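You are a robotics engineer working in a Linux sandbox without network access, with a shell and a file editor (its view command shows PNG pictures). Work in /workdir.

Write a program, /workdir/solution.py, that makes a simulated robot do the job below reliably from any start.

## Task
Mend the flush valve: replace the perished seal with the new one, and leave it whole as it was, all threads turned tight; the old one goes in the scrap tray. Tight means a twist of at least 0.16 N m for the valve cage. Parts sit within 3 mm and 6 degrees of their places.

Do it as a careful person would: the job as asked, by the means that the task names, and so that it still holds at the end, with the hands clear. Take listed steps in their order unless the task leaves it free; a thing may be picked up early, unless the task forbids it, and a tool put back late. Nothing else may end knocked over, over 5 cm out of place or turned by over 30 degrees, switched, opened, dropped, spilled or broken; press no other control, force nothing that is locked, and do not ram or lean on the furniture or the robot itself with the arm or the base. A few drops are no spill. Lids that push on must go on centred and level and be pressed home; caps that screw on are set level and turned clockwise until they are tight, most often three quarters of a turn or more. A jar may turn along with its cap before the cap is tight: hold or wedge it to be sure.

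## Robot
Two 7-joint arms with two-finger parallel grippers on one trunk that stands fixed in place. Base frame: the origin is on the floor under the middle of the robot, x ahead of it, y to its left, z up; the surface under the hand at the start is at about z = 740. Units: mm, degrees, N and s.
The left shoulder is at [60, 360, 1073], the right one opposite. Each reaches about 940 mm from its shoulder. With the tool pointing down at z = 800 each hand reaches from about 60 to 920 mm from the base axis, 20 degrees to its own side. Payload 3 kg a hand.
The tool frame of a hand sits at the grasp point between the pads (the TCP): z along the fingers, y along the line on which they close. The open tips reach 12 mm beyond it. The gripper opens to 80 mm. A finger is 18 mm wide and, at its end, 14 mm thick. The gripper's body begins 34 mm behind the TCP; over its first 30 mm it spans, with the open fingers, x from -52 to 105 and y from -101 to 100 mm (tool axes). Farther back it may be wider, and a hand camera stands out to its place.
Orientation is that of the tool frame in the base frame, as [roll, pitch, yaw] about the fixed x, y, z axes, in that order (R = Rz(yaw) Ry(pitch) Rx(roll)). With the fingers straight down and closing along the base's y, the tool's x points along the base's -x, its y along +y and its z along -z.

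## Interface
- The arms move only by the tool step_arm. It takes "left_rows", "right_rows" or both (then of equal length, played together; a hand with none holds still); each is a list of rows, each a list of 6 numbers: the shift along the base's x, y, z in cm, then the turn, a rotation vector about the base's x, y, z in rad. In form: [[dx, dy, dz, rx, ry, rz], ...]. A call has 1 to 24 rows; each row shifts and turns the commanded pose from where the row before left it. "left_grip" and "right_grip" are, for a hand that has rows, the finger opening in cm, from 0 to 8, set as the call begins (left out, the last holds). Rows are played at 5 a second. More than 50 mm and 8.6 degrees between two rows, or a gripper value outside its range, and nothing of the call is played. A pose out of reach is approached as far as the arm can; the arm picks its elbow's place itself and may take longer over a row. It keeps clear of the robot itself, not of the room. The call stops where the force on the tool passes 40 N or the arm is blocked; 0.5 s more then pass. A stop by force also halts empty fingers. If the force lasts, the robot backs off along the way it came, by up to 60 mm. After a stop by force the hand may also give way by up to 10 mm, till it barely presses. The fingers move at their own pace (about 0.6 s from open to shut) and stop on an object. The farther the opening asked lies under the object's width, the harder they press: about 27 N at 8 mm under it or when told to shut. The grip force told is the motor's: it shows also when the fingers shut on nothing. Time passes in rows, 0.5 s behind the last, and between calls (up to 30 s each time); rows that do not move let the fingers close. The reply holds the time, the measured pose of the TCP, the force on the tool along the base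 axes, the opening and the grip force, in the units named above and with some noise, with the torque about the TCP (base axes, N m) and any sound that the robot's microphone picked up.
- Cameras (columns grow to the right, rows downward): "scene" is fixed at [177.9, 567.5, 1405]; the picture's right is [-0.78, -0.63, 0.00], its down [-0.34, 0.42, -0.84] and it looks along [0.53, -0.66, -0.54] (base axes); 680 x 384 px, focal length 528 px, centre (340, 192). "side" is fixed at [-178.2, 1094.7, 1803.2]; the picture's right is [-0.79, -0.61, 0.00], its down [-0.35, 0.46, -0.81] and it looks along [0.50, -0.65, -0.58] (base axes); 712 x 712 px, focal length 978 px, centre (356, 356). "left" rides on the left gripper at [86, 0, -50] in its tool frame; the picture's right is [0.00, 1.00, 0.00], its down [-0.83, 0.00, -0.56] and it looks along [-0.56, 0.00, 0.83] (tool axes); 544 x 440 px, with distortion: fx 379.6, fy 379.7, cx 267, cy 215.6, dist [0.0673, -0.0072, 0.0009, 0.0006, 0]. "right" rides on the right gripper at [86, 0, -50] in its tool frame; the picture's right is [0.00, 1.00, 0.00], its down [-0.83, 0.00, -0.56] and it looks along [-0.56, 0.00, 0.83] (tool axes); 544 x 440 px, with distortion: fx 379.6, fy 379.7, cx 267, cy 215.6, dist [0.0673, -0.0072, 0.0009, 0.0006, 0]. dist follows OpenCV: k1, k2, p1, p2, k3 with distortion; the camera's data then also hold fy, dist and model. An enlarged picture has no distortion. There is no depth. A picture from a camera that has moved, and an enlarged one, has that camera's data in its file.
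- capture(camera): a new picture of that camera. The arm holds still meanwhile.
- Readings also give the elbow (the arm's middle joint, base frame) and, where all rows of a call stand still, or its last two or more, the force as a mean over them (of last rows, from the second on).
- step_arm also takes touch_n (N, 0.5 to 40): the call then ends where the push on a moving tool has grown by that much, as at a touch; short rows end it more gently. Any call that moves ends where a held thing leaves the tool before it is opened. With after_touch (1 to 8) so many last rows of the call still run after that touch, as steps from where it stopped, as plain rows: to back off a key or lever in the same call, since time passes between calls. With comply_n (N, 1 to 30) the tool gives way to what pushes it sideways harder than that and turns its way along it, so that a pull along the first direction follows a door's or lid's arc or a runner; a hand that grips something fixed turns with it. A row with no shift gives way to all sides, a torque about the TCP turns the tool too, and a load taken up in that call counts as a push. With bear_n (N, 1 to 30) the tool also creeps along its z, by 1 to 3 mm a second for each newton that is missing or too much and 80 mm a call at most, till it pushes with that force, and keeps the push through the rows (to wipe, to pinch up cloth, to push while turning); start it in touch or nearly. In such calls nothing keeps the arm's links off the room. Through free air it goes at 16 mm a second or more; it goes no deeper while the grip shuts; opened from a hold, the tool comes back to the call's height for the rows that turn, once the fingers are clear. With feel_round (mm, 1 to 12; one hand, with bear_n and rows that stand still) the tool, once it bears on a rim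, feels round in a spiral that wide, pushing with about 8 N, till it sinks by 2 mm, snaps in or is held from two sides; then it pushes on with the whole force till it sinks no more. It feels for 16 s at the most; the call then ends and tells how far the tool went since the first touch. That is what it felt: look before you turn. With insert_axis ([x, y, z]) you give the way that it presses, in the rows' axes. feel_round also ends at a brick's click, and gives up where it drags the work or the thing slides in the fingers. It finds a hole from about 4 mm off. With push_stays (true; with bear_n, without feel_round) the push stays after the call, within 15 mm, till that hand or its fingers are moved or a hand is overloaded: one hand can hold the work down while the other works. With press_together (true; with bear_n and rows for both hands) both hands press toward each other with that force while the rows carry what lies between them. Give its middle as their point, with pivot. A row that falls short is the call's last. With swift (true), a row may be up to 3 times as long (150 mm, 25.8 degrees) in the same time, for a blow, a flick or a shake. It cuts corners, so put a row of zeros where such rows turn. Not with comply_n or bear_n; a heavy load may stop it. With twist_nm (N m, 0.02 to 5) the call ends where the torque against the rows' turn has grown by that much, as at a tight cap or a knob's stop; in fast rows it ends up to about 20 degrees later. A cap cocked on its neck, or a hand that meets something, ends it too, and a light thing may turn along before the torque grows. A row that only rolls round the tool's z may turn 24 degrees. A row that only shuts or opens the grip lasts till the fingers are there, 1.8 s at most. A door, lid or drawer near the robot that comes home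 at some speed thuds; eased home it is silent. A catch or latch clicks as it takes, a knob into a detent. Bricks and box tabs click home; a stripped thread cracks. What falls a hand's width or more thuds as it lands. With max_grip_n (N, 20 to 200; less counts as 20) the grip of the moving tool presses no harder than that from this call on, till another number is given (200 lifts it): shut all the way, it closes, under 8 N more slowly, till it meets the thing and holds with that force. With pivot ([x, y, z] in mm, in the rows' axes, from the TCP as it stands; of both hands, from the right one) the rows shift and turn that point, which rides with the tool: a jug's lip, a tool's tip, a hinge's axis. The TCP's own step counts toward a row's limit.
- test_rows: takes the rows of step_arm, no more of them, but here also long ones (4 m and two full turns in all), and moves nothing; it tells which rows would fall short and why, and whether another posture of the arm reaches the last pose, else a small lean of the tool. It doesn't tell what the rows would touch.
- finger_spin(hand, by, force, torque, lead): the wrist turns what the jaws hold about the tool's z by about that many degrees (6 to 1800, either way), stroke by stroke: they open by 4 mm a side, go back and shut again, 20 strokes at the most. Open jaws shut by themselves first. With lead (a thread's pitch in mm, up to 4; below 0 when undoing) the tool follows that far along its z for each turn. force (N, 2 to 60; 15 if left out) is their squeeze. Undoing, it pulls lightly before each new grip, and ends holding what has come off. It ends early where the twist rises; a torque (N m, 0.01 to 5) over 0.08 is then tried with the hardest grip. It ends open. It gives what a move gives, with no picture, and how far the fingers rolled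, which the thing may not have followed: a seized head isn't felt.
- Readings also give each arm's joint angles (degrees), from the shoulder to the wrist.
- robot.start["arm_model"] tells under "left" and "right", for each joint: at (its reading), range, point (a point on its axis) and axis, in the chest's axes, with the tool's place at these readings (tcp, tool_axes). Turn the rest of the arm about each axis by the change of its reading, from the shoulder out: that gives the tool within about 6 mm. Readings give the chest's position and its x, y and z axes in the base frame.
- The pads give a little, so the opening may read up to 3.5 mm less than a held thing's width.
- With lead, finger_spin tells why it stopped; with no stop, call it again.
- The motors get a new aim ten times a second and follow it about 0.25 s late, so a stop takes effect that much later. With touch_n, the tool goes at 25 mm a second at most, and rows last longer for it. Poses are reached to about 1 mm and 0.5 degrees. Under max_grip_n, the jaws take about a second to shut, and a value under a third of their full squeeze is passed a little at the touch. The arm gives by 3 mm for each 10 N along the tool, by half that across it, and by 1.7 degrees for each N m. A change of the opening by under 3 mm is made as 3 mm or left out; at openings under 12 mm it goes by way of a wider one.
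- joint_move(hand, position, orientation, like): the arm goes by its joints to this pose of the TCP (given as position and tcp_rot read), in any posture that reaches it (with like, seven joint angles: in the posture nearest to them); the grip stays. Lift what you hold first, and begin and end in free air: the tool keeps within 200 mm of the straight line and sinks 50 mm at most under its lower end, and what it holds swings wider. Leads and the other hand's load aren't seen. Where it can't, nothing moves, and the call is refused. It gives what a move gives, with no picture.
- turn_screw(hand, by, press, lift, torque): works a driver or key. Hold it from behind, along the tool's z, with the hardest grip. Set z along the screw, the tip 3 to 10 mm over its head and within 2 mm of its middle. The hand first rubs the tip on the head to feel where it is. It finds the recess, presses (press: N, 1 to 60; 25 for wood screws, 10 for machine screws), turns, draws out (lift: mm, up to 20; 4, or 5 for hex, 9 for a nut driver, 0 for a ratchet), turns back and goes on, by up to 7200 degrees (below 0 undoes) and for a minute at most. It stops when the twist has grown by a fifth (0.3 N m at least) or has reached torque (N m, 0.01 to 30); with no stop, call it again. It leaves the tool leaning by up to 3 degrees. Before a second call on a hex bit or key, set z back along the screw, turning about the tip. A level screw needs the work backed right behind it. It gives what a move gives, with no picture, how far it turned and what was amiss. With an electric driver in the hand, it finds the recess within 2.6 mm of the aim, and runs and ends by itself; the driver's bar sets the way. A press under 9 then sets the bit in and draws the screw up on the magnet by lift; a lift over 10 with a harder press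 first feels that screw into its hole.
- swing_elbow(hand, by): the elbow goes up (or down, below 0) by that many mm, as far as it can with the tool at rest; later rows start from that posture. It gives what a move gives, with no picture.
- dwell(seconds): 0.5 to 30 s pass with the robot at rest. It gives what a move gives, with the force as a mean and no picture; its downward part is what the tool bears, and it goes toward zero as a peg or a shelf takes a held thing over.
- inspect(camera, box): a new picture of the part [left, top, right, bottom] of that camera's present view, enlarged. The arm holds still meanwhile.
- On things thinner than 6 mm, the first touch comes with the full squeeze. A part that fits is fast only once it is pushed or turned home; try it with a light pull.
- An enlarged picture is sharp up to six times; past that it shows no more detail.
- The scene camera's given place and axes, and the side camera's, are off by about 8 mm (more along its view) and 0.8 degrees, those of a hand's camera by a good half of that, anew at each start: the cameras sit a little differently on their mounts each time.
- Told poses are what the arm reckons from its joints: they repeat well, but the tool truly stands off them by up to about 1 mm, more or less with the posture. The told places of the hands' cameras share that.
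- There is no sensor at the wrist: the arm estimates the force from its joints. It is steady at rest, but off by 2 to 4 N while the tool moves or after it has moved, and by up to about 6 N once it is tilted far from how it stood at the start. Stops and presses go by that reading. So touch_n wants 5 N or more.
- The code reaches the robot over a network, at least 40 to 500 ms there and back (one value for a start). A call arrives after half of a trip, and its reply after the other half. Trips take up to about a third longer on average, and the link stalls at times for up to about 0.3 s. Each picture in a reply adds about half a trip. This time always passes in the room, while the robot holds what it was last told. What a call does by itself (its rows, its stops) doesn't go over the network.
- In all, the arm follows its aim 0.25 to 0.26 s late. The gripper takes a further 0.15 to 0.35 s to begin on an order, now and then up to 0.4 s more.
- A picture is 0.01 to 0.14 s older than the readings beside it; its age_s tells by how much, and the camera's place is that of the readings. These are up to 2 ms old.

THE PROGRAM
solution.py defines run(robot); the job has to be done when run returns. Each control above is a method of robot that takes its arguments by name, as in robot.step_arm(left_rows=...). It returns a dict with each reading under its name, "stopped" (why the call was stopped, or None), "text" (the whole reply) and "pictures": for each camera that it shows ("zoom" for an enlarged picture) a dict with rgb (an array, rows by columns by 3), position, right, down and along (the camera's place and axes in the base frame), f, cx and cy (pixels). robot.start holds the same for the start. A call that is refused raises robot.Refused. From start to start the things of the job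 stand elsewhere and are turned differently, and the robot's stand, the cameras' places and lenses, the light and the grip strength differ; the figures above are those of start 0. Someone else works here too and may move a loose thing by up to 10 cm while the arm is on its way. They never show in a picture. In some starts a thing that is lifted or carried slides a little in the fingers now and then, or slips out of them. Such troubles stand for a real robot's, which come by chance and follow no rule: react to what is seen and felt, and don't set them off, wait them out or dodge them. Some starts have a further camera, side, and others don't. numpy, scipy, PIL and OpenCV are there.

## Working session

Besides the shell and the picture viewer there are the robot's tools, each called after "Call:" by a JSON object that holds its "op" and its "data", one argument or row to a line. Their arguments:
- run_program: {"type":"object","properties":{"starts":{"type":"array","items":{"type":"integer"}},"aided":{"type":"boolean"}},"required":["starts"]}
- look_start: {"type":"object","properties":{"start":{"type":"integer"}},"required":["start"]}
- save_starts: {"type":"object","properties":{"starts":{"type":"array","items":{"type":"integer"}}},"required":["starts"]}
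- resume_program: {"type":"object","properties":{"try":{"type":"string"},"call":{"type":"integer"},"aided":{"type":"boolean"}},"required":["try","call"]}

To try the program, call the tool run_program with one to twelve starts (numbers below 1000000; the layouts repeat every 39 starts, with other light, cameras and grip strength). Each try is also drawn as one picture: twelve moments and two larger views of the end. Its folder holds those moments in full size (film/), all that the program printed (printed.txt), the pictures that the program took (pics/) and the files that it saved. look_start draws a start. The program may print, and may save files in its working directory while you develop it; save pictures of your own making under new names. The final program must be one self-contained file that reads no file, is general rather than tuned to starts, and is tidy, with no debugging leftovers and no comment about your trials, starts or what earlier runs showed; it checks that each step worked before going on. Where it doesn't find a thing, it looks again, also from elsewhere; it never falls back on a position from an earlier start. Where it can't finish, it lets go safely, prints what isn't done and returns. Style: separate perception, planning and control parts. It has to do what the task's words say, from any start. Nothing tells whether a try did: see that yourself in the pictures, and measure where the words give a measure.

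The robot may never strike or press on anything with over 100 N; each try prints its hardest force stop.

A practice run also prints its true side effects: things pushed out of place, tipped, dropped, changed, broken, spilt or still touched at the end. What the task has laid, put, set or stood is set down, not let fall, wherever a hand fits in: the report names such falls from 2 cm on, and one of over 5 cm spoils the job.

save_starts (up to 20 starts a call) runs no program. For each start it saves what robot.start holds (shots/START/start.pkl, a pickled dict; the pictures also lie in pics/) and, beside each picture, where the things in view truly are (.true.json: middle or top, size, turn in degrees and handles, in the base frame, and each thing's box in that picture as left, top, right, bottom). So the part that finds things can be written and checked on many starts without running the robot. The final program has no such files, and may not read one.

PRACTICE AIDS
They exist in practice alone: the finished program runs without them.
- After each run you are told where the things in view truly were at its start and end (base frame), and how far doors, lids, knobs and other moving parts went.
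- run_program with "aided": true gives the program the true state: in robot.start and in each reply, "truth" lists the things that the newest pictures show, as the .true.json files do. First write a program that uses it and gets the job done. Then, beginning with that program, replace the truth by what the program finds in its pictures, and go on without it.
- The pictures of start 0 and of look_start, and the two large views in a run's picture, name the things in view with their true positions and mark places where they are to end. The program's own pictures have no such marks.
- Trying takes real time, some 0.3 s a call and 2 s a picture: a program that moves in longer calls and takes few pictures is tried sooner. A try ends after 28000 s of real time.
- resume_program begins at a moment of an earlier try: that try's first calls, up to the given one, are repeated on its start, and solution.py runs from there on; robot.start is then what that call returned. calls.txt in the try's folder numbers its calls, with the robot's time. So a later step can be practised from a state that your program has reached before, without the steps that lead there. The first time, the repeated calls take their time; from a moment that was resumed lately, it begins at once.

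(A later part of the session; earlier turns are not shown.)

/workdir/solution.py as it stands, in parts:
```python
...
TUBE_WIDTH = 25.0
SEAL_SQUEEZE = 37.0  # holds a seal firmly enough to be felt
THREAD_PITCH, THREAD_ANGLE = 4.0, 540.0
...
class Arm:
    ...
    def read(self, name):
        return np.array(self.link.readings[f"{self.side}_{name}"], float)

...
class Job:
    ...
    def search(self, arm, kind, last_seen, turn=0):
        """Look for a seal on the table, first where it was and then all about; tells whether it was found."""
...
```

View /tmp/a.png

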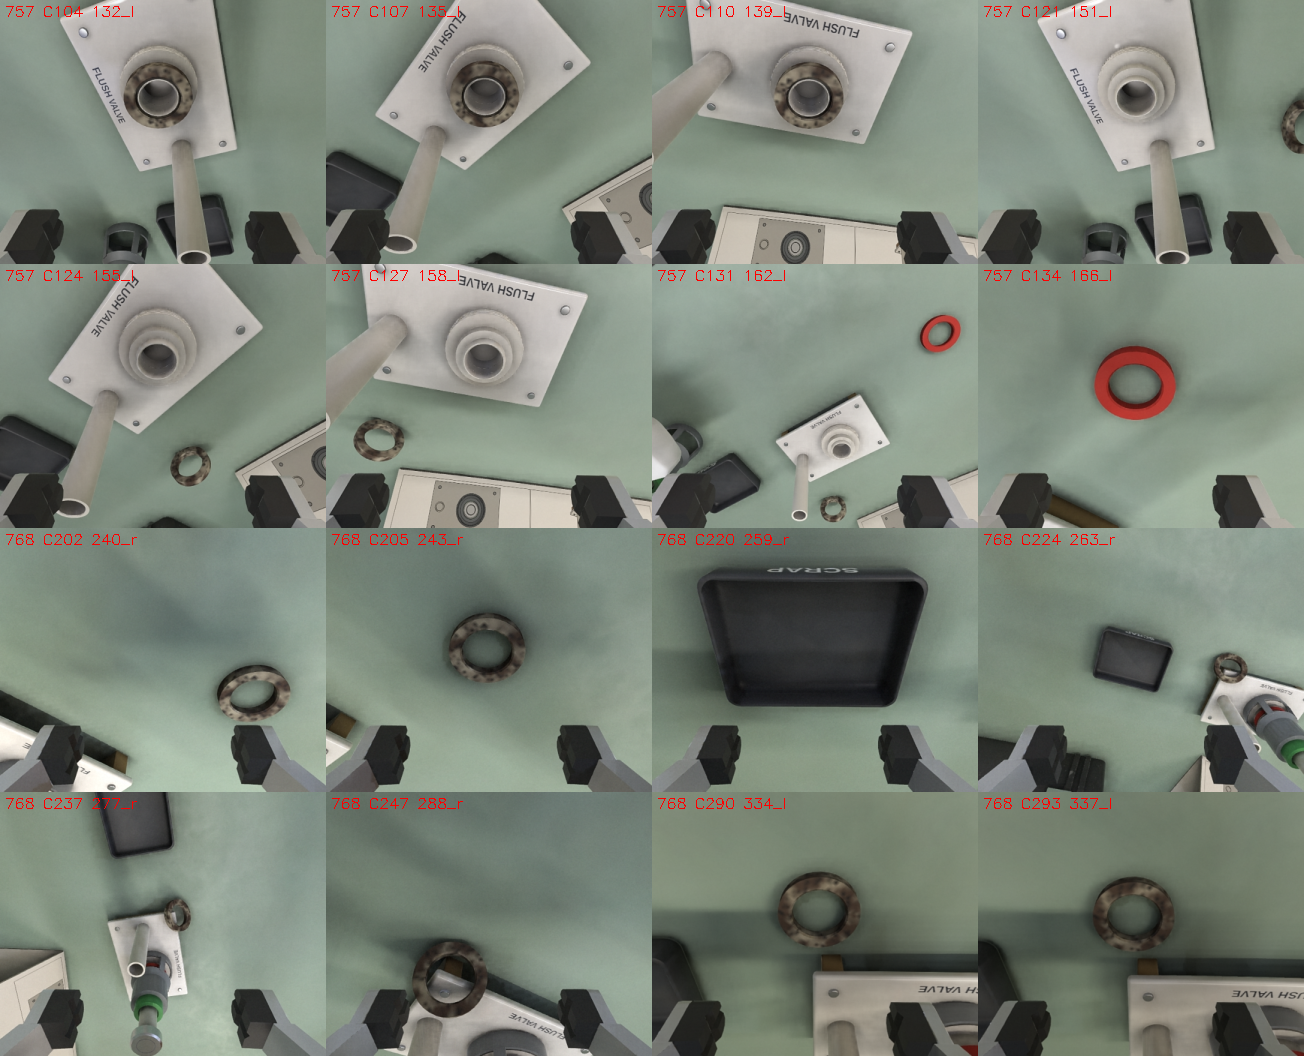

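```bash
cd /workdir && for f in $(ls -d runs/0[0-4]*/solution.py | awk -F'[/_]' '!s[$2]++'); do echo "$(echo $f | cut -c6-8):$(grep -h -m1 -E '^(SEAL_SQUEEZE|SQUEEZE)' $f | cut -c1-100 | sed 's/SEAL_SQUEEZE = //')"; done | grep -v ':$' | awk -F: '$2!=p{print} {p=$2}'; head -c 500 creep2.py; echo; python3 - <<'E'
import re,glob,collections,numpy as np
D=collections.defaultdict(list)
for f in sorted(glob.glob('runs/0[0-3]*/log.txt')):
    for l in open(f):
        m=re.search(r' w=([\d.]+)/([\d.]+)',l)
        if m and 30<float(m.group(1))<54 and float(m.group(2))>0.9: D[int(float(m.group(1))//2*2)].append(float(m.group(2)))
for k in sorted(D): print(k,len(D[k]),np.percentile(D[k],[2,50,98]).round(1),end=' | ')
E
echo; python3 - <<'E'
import glob,re
out=[]
for d in sorted(glob.glob('runs/04[0189]_*')+glob.glob('runs/053_*')+glob.glob('runs/06[13]_*')):
    s=''.join(l.split()[3][0] for l in open(d+'/calls.txt')); seg=s.split('j')[3]; n=seg.count('c'); p=open(d+'/printed.txt').read().count('slipped')
    if n>10 or p: out.append(f"{d[5:8]}_{d[-3:]}:c{n}s{p}")
print(' '.join(out))
E
```

```text
022:37.0  # holds it firmly enough to be felt
031:37.0  # holds a seal firmly enough to be felt
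import re,sys,glob
for run in sys.argv[1:]:
  for f in sorted(glob.glob(f'runs/{run}*/log.txt')):
    L=open(f).read().split('\n'); out=[]; sz=None; held=False
    for l in L:
        m=re.search(r'perseal\[(-?\d+),(-?\d+),(-?\d+)\]',l)
        if m: sz=int(m.group(3))
        m=re.match(r'\[(\d+)\] ([\d.]+) (\w+) ([lr]) n\d+( g[\d.]+)? p=\[[-\d.]+,[-\d.]+,([\d.]+)\].* tl=([\d.]+).*w=([\d.]+)/([\d.]+)',l)
        if not m: continue
        if m.group(5)==' g37.0': held=True; out.append(f"| {m.gr
30 10 [17.  17.5 18.9] | 32 10 [13.8 16.8 20.4] | 34 4 [ 2.   6.9 18. ] | 36 242 [ 1.7  8.  12.6] | 38 2397 [5.4 7.1 9.5] | 40 62 [ 4.6  5.8 14.3] | 42 50 [1.9 3.9 5. ] | 44 42 [ 2.4  3.1 18.6] | 46 15 [ 1.5  2.3 15.1] | 48 130 [1.  1.6 5.7] | 50 426 [1.  1.3 3.8] | 52 473 [ 1.1 30.6 45.1] | 
040_401:c11s0 040_404:c11s0 040_407:c11s0 040_410:c11s0 040_413:c11s0 040_416:c11s0 040_419:c11s0 040_422:c11s0 040_425:c11s0 040_428:c11s0 040_436:c11s0 040_441:c11s0 041_468:c11s0 041_470:c13s0 041_473:c11s0 041_477:c11s0 041_481:c11s0 041_486:c11s0 041_489:c12s0 041_492:c11s0 041_498:c11s0 041_499:c11s0 041_501:c11s0 041_502:c11s0 048_473:c11s1 048_508:c11s0 048_510:c11s0 048_511:c11s0 048_513:c11s0 048_515:c11s0 048_517:c11s0 048_522:c11s0 048_523:c11s0 048_526:c11s0 048_529:c11s0 048_532:c11s0 049_592:c11s0 049_594:c11s0 049_597:c11s0 049_598:c11s0 049_603:c11s0 049_606:c12s0 049_608:c52s1 049_609:c11s0 049_614:c11s0 049_615:c11s0 049_618:c11s0 049_619:c11s0 053_702:c11s0 053_707:c11s0 053_709:c11s0 053_711:c11s0 053_714:c30s0 053_715:c11s0 053_723:c12s0 053_725:c11s0 053_726:c11s0 053_731:c11s0 053_735:c21s1 053_736:c11s0 061_742:c14s0 061_743:c11s1 061_744:c11s0 061_745:c11s0 061_747:c11s0 061_749:c11s0 061_751:c11s0 061_752:c15s0 061_753:c11s0 061_755:c11s0 061_756:c14s0 061_771:c11s0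 063_757:c17s0 063_758:c11s0 063_759:c14s0 063_760:c11s0 063_761:c11s0 063_763:c11s0 063_766:c11s0 063_767:c11s0 063_768:c11s2 063_769:c11s0 063_772:c11s0 063_773:c11s0
```

```bash
cd /workdir && diff <(cat src_049/{a_head,c_planning,d_control,e_job}.py) <(cat src_053/{a_head,c_planning,d_control,e_job}.py) | cut -c1-150; python3 - <<'E'
import glob,re
# the lift off the seat: durations of the calls between the grip and the first dwell
out=[]
for d in sorted(glob.glob('runs/04[0189]_*')+glob.glob('runs/053_*')+glob.glob('runs/06[13]_*')):
    L=[l.split() for l in open(d+'/calls.txt')]; s=''.join(l[3][0] for l in L); j=[i for i,c in enumerate(s) if c=='j'][2]
    k=s.index('d',j+5); t=[float(l[1]) for l in L[k-3:k+1]]; dt=[round(b-a,1) for a,b in zip(t,t[1:])]
    if dt[1]<1.9: out.append(f"{d[5:8]}_{d[-3:]}:{dt[:2]}")
print(' '.join(out))
E
```

```text
17c17
< from scipy import ndimage
---
> from scipy import ndimage, signal
909c909
<         places = []
---
>         views = []
912,914c912,913
<             places.append(spot_on_valve(self.left.look(), kind, self.valve))
<         places = [place for place in places if place is not None]
<         return np.median(places, axis=0) if places else None
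---
>             views.append(self.left.look())
>         return spot_on_valve(views, kind, self.valve)
953,954c952,953
<         grip = (plan_grip(self.terrain, arm.reach, place, VALVE_TILTS, heading)
<                 or plan_grip(self.terrain, arm.reach, at(place, SEAL_ON_SEAT + 14), VALVE_TILTS, heading))
---
>         grip = first_found(plan_grip(self.terrain, arm.reach, at(place, z), tilts, heading)
>                            for z, tilts in product((place[2], SEAL_ON_SEAT + 14), (VALVE_TILTS, TILTS)))
978,979c977,978
<             place = self.find_on_valve(OLD)
<             if place is None:
---
>             tried, place = place, self.find_on_valve(OLD)
>             if place is None or place[2] < PLATE[2] and apart(place, tried) < 8:  # it has fallen to the table
040_413:[2.2, 0.8] 041_470:[2.7, 1.1] 041_481:[2.5, 1.6] 041_489:[2.7, 1.3] 041_499:[2.6, 0.8] 041_501:[3.1, 1.5] 048_523:[2.7, 1.3] 053_707:[2.4, 1.4] 061_742:[2.6, 1.0] 061_749:[2.3, 1.4] 061_756:[1.3, 1.2] 063_757:[3.3, 1.0] 063_767:[2.3, 0.9] 063_768:[0.8, 1.3]
```

```bash
cd /workdir && md5sum solution.py final_063.py.bak && wc -l solution.py src/*.py && ls runs | tail -15
```

```text
62bcf437b72468de56748d4d67881107  solution.py
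62bcf437b72468de56748d4d67881107  final_063.py.bak
  1608 solution.py
    92 src/a_head.py
   380 src/b_perception.py
   251 src/c_planning.py
   279 src/d_control.py
   606 src/e_job.py
    55 src/z_debug.py
  3271 total
061_start756
061_start771
062_start751
063_start757
063_start758
063_start759
063_start760
063_start761
063_start763
063_start766
063_start767
063_start768
063_start769
063_start772
063_start773
```

```bash
cd /workdir && cat src/a_head.py src/b_perception.py
```

```text
"""Replace the seal of a flush valve.

The left hand unscrews the cage from the side. The right hand lifts cage, float,
tube, stop ring and button off as one stack and holds it aside, while the left
hand swaps the seals. The stack goes back and is screwed tight, and the right
hand lays the old seal in the scrap tray.

Lengths are in mm and in the base frame unless said otherwise, angles in degrees.
"""
import warnings
from collections import namedtuple
from contextlib import suppress
from itertools import product

import cv2
import numpy as np
from scipy import ndimage, signal
from scipy.optimize import least_squares
from scipy.spatial.transform import Rotation

# ------------------------------------------------------------------ the parts

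# A ring's sizes, and the colour channel that stands above both others by at least that log ratio.
Ring = namedtuple("Ring", "outer inner height chamfer channel purity")

TABLE = 740.0
STOP_RING = Ring(outer=20.7, inner=None, height=16.0, chamfer=0.0, channel=1, purity=0.25)
SEAL = Ring(outer=27.9, inner=19.0, height=9.0, chamfer=0.75, channel=0, purity=0.55)
TRAY_SIZE, TRAY_TOP = (130.0, 100.0), TABLE + 24
TABLE_TINT = np.array([-0.07, 0.0, -0.11])  # log ratios of red, green and blue to green

# The two seals, with how much warmer in colour than its surroundings each is at least.
Kind = namedtuple("Kind", "name warmth")
NEW, OLD = Kind("new seal", 0.6), Kind("old seal", 0.08)

# Heights of the middle of a part, or of the place where it is gripped.
SEAL_ON_TABLE = TABLE + 4.5
SEAL_IN_TRAY = TABLE + 8.5
CAGE_FOOT = TABLE + 38.0  # unscrewed
SEAL_ON_SEAT = TABLE + 60.5
SEAL_ON_SPIGOT = TABLE + 67.0  # squeezed, it rests on top
CAGE_GRIP = TABLE + 108.0
STOP_RING_HEIGHT = TABLE + 134.0
TUBE_GRIP = TABLE + 164.0
TUBE_LIFTED = TABLE + 226.5  # the hanging cage clears the seat
OVERHEAD = TABLE + 300.0

CAGE_WIDTH = 55.0
TUBE_WIDTH = 25.0
SEAL_SQUEEZE = 37.0  # holds a seal firmly enough to be felt
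THREAD_PITCH, THREAD_ANGLE = 4.0, 540.0
TIGHT_TWIST = 0.16  # N m
STACK_HANG = 146.0  # from the grip on the tube down to the foot of the hanging cage

# The valve's body as (x range, y range, top) and (x, y, radius, top), from its axis.
PLATE = ((-58, 58), (-116, 62), TABLE + 31)
POSTS = ((0, 0, 34, TABLE + 47), (0, 0, 28, TABLE + 65), (0, -80, 12, TABLE + 147))

# The hand's camera in the tool frame.
CAMERA_AT = np.array([86.0, 0.0, -50.0])
CAMERA_LOOKS = np.array([-0.56, 0.0, 0.83])

UP = np.array([0.0, 0.0, 1.0])


class Trouble(Exception):
    """A step could not be done."""


def at(place, z):
    """The point at height z over a place."""
    return np.array([place[0], place[1], z], float)


def apart(a, b):
    """Distance between two places, heights aside."""
    return float(np.hypot(a[0] - b[0], a[1] - b[1]))


def first_found(findings):
    return next((finding for finding in findings if finding is not None), None)


def heading_vector(heading):
    return np.array([np.cos(np.radians(heading)), np.sin(np.radians(heading)), 0.0])


def nearest_parallel(heading, to):
    """The heading or its opposite, whichever is nearer to another one."""
    return (heading - to + 90) % 180 - 90 + to


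# ----------------------------------------------------------------- perception

def white_balance(picture):
    """Gains for red, green and blue that give the commonest colour, the table's, its usual tint."""
    log = np.log(cv2.GaussianBlur(np.asarray(picture["rgb"], np.float32), (0, 0), 2) + 8)
    casts = (log - log[..., 1:2] - TABLE_TINT)[..., ::2].reshape(-1, 2)
    edges = np.arange(-0.305, 0.31, 0.01)
    counts = ndimage.gaussian_filter(np.histogram2d(*casts.T, bins=[edges, edges])[0], 3)
    red, blue = edges[list(np.unravel_index(np.argmax(counts), counts.shape))] + 0.005
    return np.exp([-red, 0, -blue]).astype(np.float32)


class View:
    """A picture with its camera; mount is the correction of the camera's told pose."""

    def __init__(self, picture, gains, mount=None):
        self.mount = np.zeros(6) if mount is None else mount
        self.told_position = np.array(picture["position"], float)
        self.told_axes = np.column_stack([picture[k] for k in ("right", "down", "along")])
        self.focal = float(picture["f"])
        self.lens = np.array([[self.focal, 0, picture["cx"]],
                              [0, picture.get("fy", self.focal), picture["cy"]], [0, 0, 1]], float)
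        self.distortion = np.array(picture.get("dist", np.zeros(5)), float)
        self.rgb = cv2.GaussianBlur(np.asarray(picture["rgb"], np.float32), (0, 0), 0.8)
        self.glare = self.rgb.min(axis=2) > 240
        self.rgb *= gains
        self.log = np.log(self.rgb + 8)

    def pose(self, mount=None):
        mount = self.mount if mount is None else mount
        return (self.told_position + self.told_axes @ mount[:3],
                self.told_axes @ Rotation.from_rotvec(mount[3:]).as_matrix())

    def rays(self, pixels):
        """Directions through pixels, in the camera's own frame."""
        if len(pixels) == 0:
            return np.zeros((0, 3))
        pixels = np.asarray(pixels, float).reshape(-1, 1, 2)
        flat = cv2.undistortPoints(pixels, self.lens, self.distortion)[:, 0]
        return np.column_stack([flat, np.ones(len(flat))])

    def places(self, pixels, z):
        """Where the rays through pixels meet the height z."""
        eye, axes = self.pose()
        way = self.rays(pixels) @ axes.T
        return eye + way * ((z - eye[2]) / np.minimum(way[:, 2], -1e-3))[:, None]

    def project(self, points):
        eye, axes = self.pose()
        local = (points - eye) @ axes
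        depth = np.maximum(local[..., 2], 0.7 * np.hypot(local[..., 0], local[..., 1]) + 1e-6)
        x, y = local[..., 0] / depth, local[..., 1] / depth
        k1, k2, p1, p2, k3 = self.distortion
        r2 = x * x + y * y
        gain = 1 + r2 * (k1 + r2 * (k2 + r2 * k3))
        bent = np.stack([x * gain + 2 * p1 * x * y + p2 * (r2 + 2 * x * x),
                         y * gain + p1 * (r2 + 2 * y * y) + 2 * p2 * x * y], -1)
        return bent * np.diag(self.lens)[:2] + self.lens[:2, 2]

    def sample(self, image, points, outside=0.0):
        """The values of an image of this view at a two-dimensional array of points."""
        pixels = self.project(points).astype(np.float32)
        return cv2.remap(image.astype(np.float32), pixels, None, cv2.INTER_LINEAR,
                         borderMode=cv2.BORDER_CONSTANT, borderValue=outside)

    def pixels_per_mm(self, point):
        return self.focal / np.linalg.norm(self.told_position - point)

    def coloured_like(self, ring):
        """Mask of the pixels that have a ring's colour."""
        others = np.delete(self.log, ring.channel, axis=2).max(axis=2)
        return (self.log[..., ring.channel] - others > ring.purity).astype(np.uint8)

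    def bare_table(self):
        """Mask of the pixels that have the greenish colour of the table top."""
        red, green, blue = cv2.split(cv2.GaussianBlur(self.log, (0, 0), 1.5))
        tint = green - red
        greenish = (tint > np.percentile(tint, 75) - 0.085) & (blue - green < 0.12)
        mask = greenish & (green > np.median(green[greenish]) - 0.7) & ~self.glare
        _, labels, stats, _ = cv2.connectedComponentsWithStats(mask.astype(np.uint8))
        return mask & (stats[:, cv2.CC_STAT_AREA] > 3000)[labels]


def grid(centre, half, cell, z):
    """A square of points at height z; the first index runs along x."""
    steps = np.arange(-half, half + cell / 2, cell)
    x, y = np.meshgrid(centre[0] + steps, centre[1] + steps, indexing="ij")
    return np.stack([x, y, np.full_like(x, z)], -1)


def disc(radius):
    return cv2.getStructuringElement(cv2.MORPH_ELLIPSE, (2 * radius + 1, 2 * radius + 1))


def is_free(view, spot, radius):
    """Whether the view shows bare table all round a spot."""
    points = grid(spot, radius, 3.0, TABLE)
    inside = np.linalg.norm(points - at(spot, TABLE), axis=-1) <= radius
    return view.sample(view.bare_table(), points)[inside].mean() > 0.97


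def spot_stop_rings(view):
    """Places of the green things that are as wide as the stop ring, the likeliest first."""
    mask = view.coloured_like(STOP_RING)
    count, labels = cv2.connectedComponents(cv2.dilate(mask, disc(3)))
    found = []
    for label in range(1, count):
        pixels = np.argwhere((labels == label) & (mask > 0))[:, ::-1]
        if len(pixels) < 12:
            continue
        places = view.places(pixels, STOP_RING_HEIGHT)
        middle = places.mean(axis=0)
        across = np.cross(UP, middle - view.pose()[0])
        width = np.ptp(places @ across) / (np.linalg.norm(across) + 1e-9)
        if 31 < width < 52:
            found.append((abs(width - 2 * STOP_RING.outer), middle))
    return [middle for _, middle in sorted(found, key=lambda f: f[0])]


def rank_stop_rings(views):
    """Places of the stop ring as guessed from several views; the best agreed and nearest first."""
    guesses = [guess for view in views for guess in spot_stop_rings(view)]
    ranked = []
    for guess in sorted(guesses, key=lambda g: (-sum(apart(g, o) < 55 for o in guesses), g[0])):
        if all(apart(guess, other) > 55 for other in ranked):
            ranked.append(np.median([o for o in guesses if apart(guess, o) < 55], axis=0))
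    return ranked


def spot_seal(view, kind, z, near, within=400.0):
    """Place of the red new seal or the brown old one, lying flat at height z, or None.

    Either is a ring that is warmer in colour than its hole and its surroundings.
    """
    cell = 2.0
    points = grid(near, within + 44, cell, z + SEAL.height / 2)
    warmth = view.log[..., 0] - (view.log[..., 1] + view.log[..., 2]) / 2
    usual = float(np.median(warmth))
    if kind is OLD:
        warmth[cv2.dilate(view.coloured_like(SEAL), disc(4)) > 0] = usual
    top_view = view.sample(warmth, points, outside=usual)
    x, y, _ = np.moveaxis(grid((0, 0), 42, cell, 0), -1, 0)
    radius, angle = np.hypot(x, y), np.arctan2(y, x)

    def mean_over(region):
        return cv2.filter2D(top_view, -1, (region / region.sum()).astype(np.float32))

    wall = (radius > 20.5) & (radius < 26.5)
    sector = np.floor(angle * 4 / np.pi).astype(int) % 8
    sectors = np.sort([mean_over(wall & (sector == k)) for k in range(8)], axis=0)
    ground = np.maximum(mean_over(radius < 12), mean_over((radius > 35) & (radius < 41)))
    score = sectors[1:5].mean(axis=0) - ground
    score[np.linalg.norm(points[..., :2] - near[:2], axis=-1) > within] = 0
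    best = np.unravel_index(np.argmax(score), score.shape)
    if score[best] < kind.warmth:
        return None
    peak = (score > 0.9 * score[best]) & (np.linalg.norm(points - points[best], axis=-1) < 8)
    return at(points[peak].mean(axis=0), z)


def mask_on_valve(view, kind, valve):
    """Mask of the pixels that have a seal's colour, as against the valve's pale plate."""
    red_seal = view.coloured_like(SEAL)
    if kind is NEW:
        return red_seal
    colour = cv2.GaussianBlur(view.log, (0, 0), 1.2)
    plate = np.median(view.sample(colour, grid(valve, 50, 4.0, PLATE[2])), axis=(0, 1))
    red, green, blue = cv2.split(colour - plate)
    brown = (3 * (red - blue) - green > 0.5) & (red > green - 0.05) & (red > blue + 0.03)
    return brown & (cv2.dilate(red_seal, disc(4)) == 0)


def ring_pattern(slant, heading, cell):
    """Weights in space that are positive in a slanting seal's wall, and negative in its hole and round it."""
    normal = np.cos(np.radians(slant)) * UP + np.sin(np.radians(slant)) * heading_vector(heading)
    offsets = np.array([grid((0, 0), 13 * cell, cell, z) for z in cell * np.arange(-13, 14)])
    level = np.abs(offsets @ normal) < SEAL.height / 2
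    radius = np.linalg.norm(np.cross(offsets, normal), axis=-1)
    wall = level & (radius > SEAL.inner) & (radius < SEAL.outer)
    beside = level & ((radius < 14) | (radius > 32) & (radius < 38))
    return (wall / wall.sum() - beside / beside.sum()).astype(np.float32)


def spot_on_valve(views, kind, valve):
    """Middle of a seal that lies or leans on the open valve, or None; its shape must fit all the views."""
    cell = 3.0
    layers = np.array([grid(valve, 165, cell, z) for z in np.arange(TABLE - 10, SEAL_ON_SEAT + 35, cell)])
    masks = [mask_on_valve(view, kind, valve) for view in views]
    coloured = np.mean([[view.sample(mask, layer) for layer in layers] for view, mask in zip(views, masks)], axis=0)
    match = np.zeros_like(coloured)
    for slant, heading in [(0, 0), *product((20, 40, 60), range(0, 360, 30))]:
        match = np.maximum(match, signal.fftconvolve(coloured, ring_pattern(slant, heading, cell), mode="same"))
    middle = layers[np.unravel_index(np.argmax(match), match.shape)]
    off_plate = max(max(low - x, x - high) for x, (low, high) in zip(middle - valve, PLATE[:2]))
    return middle if match.max() > 0.4 and off_plate < SEAL.outer and middle[2] > TABLE + 14 else None


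Tray = namedtuple("Tray", "middle heading")  # of its long sides


def spot_tray(view, near):
    """The dark scrap tray, or None; it has table all round it."""
    points = grid(near, 400, 2.0, TABLE + 12)
    table = view.bare_table()
    dark = view.log[..., 1] < np.median(view.log[..., 1][table]) - 0.35
    mask = (view.sample(dark & ~table, points) > 0.5).astype(np.uint8)
    mask = cv2.morphologyEx(mask, cv2.MORPH_CLOSE, disc(2))
    trimmed = [cv2.morphologyEx(mask, cv2.MORPH_OPEN, disc(r)) for r in (2, 5)]  # the wider cuts a seal off
    contours = [c for t in trimmed for c in cv2.findContours(t, cv2.RETR_EXTERNAL, cv2.CHAIN_APPROX_SIMPLE)[0]]
    bare, best, most = view.sample(table, points), None, 0.6
    for contour in contours:
        corners = points[contour[:, 0, 1], contour[:, 0, 0], :2].astype(np.float32)
        middle, (length, breadth), heading = cv2.minAreaRect(corners)
        if length < breadth:
            length, breadth, heading = breadth, length, heading + 90
        excess = np.subtract((length, breadth), TRAY_SIZE)
        if np.all((excess > -10) & (excess < 30)) and cv2.contourArea(corners) > 0.8 * length * breadth:
            inside = cv2.drawContours(np.zeros_like(mask), [contour], 0, 1, cv2.FILLED)
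            share = bare[cv2.dilate(inside, disc(10)) > cv2.dilate(inside, disc(4))].mean()
            if share > most:
                best, most = Tray(at(middle, TABLE), heading), share
    return best


def beyond_rim(tray, place):
    """How far a place lies outside the tray's rim, lengthwise and crosswise."""
    return np.abs([(place - tray.middle) @ heading_vector(tray.heading + t) for t in (0, 90)]) - np.divide(TRAY_SIZE, 2)


def shows_seal_in_tray(view, tray):
    place = spot_seal(view, OLD, SEAL_IN_TRAY, tray.middle, 100)
    return place is not None and beyond_rim(tray, place).max() < -24


class Outline:
    """The edges of a green or red ring in one view, traced near where it is expected."""

    def __init__(self, view, ring, centre, slack, hole=False):
        self.view, self.ring = view, ring
        rim = [centre + heading_vector(a) * (ring.outer + slack) + UP * z * (ring.height + slack) / 2
               for a in range(0, 360, 15) for z in (-1, 1)]
        region = np.zeros(view.log.shape[:2], np.uint8)
        cv2.fillConvexPoly(region, cv2.convexHull(view.project(np.array(rim)).astype(np.int32)), 1)
        mask = cv2.morphologyEx(region * view.coloured_like(ring), cv2.MORPH_OPEN, disc(1))
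        contours, family = cv2.findContours(mask, cv2.RETR_CCOMP, cv2.CHAIN_APPROX_NONE)
        self.outer = self.inner = np.zeros((0, 3))
        if not contours:
            return
        points = np.vstack(contours)[:, 0]
        hull = cv2.convexHull(points)
        on_hull = [cv2.pointPolygonTest(hull, (float(u), float(v)), True) < 1.2 for u, v in points]
        self.outer = self._trace(points[on_hull])
        holes = [c for c, links in zip(contours, family[0])
                 if links[3] >= 0 and cv2.contourArea(c) > 0.05 * cv2.contourArea(hull)]
        if hole and holes:
            self.inner = self._trace(max(holes, key=cv2.contourArea)[:, 0])

    def _trace(self, pixels):
        """Rays through the points near these pixels where the ring's colour has half faded."""
        rows, columns = self.view.log.shape[:2]
        pixels = pixels[np.all((pixels > 5) & (pixels < [columns - 6, rows - 6]), axis=1)]
        colour = 1.5 * self.view.rgb[..., self.ring.channel] - 0.5 * self.view.rgb.sum(axis=2)
        slopes = np.gradient(cv2.GaussianBlur(colour, (0, 0), 1.5))
        outward = -np.column_stack([s[pixels[:, 1], pixels[:, 0]] for s in slopes[::-1]])
        outward /= np.linalg.norm(outward, axis=1, keepdims=True) + 1e-9
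        steps = np.arange(-3.375, 5.5, 0.25)
        line = pixels[:, None] + outward[:, None] * steps[:, None]
        profile = ndimage.map_coordinates(colour, [line[..., 1], line[..., 0]], order=1, mode="nearest")
        inside, outside = profile[:, :4].mean(axis=1)[:, None], profile[:, -4:].mean(axis=1)[:, None]
        share = np.clip((profile - outside) / np.maximum(inside - outside, 1), 0, 1)
        return self.view.rays(pixels + outward * (-3.5 + 0.25 * share.sum(axis=1))[:, None])

    def is_whole(self, centre):
        """Whether enough of the ring shows to measure it."""
        return len(self.outer) > 1.8 * self.ring.outer * self.view.pixels_per_mm(centre)

    def misfit(self, centre, frame=np.eye(3), mount=None, growth=0.0):
        """Distances of the edges from those of a ring at centre; frame maps into the ring's axes."""
        eye, axes = self.view.pose(mount)
        eye = frame @ (eye - centre)

        def cuts(rays, half):
            way = rays @ (frame @ axes).T
            return [eye[:2] + way[:, :2] * ((z - eye[2]) / way[:, 2])[:, None] for z in (half, -half)]

        top, bottom = cuts(self.outer, self.ring.height / 2)
        chord = bottom - top
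        share = np.clip(-(top * chord).sum(axis=1) / ((chord * chord).sum(axis=1) + 1e-9), 0, 1)
        errors = np.linalg.norm(top + chord * share[:, None], axis=1) - self.ring.outer - growth
        if len(self.inner):
            ends = cuts(self.inner, self.ring.height / 2 - self.ring.chamfer)
            errors = np.r_[errors, np.linalg.norm(ends, axis=2).max(axis=0) - self.ring.inner + growth]
        return errors


Fit = namedtuple("Fit", "centre normal error")


def robust_fit(misfits, start, spread):
    """Unknowns, each near zero within its spread, for which several outlines fit best.

    misfits gives the errors of each outline in pixels; stray edges count for less and less.
    """
    def residuals(x, tolerance):
        damped = [np.sign(e) * tolerance * np.sqrt(np.log1p((e / tolerance) ** 2) * 30 / len(e)) for e in misfits(x)]
        return np.concatenate([0.5 * x / spread] + damped)

    for tolerance in (6.0, 2.0, 0.8):
        start = least_squares(residuals, start, x_scale=spread, args=(tolerance,), max_nfev=25).x
    return start


def fit_ring(outline, centre, loose=(10, 10, 0.01), lean=0.01, squeeze=None):
    """Pose of a traced ring, or None where too little of it shows.

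    loose and lean are how far its place and its slant may differ from the expected ones;
    squeeze is the direction in which the fingers flatten it, and their opening.
    """
    if not outline.is_whole(centre):
        return None
    way, width = squeeze or (UP, 2 * outline.ring.outer)
    spread = np.r_[loose, np.radians([lean, lean]), 0.1 if squeeze else 1e-4]

    def errors(x):
        stretch = np.eye(3) + np.outer(way, way) * (2 * outline.ring.outer / width - 1 + x[5])
        return outline.misfit(centre + x[:3], Rotation.from_rotvec([x[3], x[4], 0]).as_matrix().T @ stretch)

    x = robust_fit(lambda x: [errors(x) * outline.view.pixels_per_mm(centre)], np.zeros(6), spread)
    return Fit(centre + x[:3], Rotation.from_rotvec([x[3], x[4], 0]).apply(UP),
               float(np.percentile(np.abs(errors(x)), 70)))


class Landmark:
    """A ring that stood still while one camera saw it from several places."""

    def __init__(self, ring, centre, loose=10.0):
        self.ring, self.outlines = ring, []
        self.centre, self.expected = np.array(centre), np.array(centre)
        self.spread = np.array([loose, loose, 0.5, 0.1])

    def add(self, view, slack):
        """Trace the ring in one more view; tells whether it was there."""
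        outline = Outline(view, self.ring, self.centre, slack + 4, hole=self.ring is SEAL)
        fit = fit_ring(outline, self.centre, loose=(10, 10, 3))
        if fit is None or fit.error > 1.5 or apart(fit.centre, self.centre) > slack:
            return False
        self.outlines.append(outline)
        return True


def calibrate(mount, landmarks):
    """Adjust a camera's mount, and the landmarks' centres, till all its views agree."""
    spread = np.concatenate([[3.5] * 3, np.radians([0.3] * 3)] + [m.spread for m in landmarks])

    def misfits(x):
        return [outline.misfit(mark.expected + own[:3], mount=x[:6], growth=own[3])
                * outline.view.pixels_per_mm(mark.expected)
                for mark, own in zip(landmarks, x[6:].reshape(-1, 4)) for outline in mark.outlines]

    start = np.concatenate([mount] + [np.r_[m.centre - m.expected, 0] for m in landmarks])
    x = robust_fit(misfits, start, spread)
    mount[:] = x[:6]
    for mark, own in zip(landmarks, x[6:].reshape(-1, 4)):
        mark.centre = mark.expected + own[:3]


def locate_stop_ring(view, expected, loose=(0.4, 0.4, 20)):
    """Middle of the stop ring if it stands upright near the expected place, else None."""
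    fit = fit_ring(Outline(view, STOP_RING, expected, 16), expected, loose)
    if fit is None or fit.error > 1.5 or np.any(np.abs(fit.centre - expected) > np.add(loose, 3)):
        return None
    return fit.centre


def is_real_seal(view, place):
    """Whether a red ring has the seal's size and lies on the table; a printed one does not."""
    fit = fit_ring(Outline(view, SEAL, place, 10, hole=True), place, loose=(10, 10, 1))
    return fit is not None and fit.error < 2.0 and apart(fit.centre, place) < 8
```

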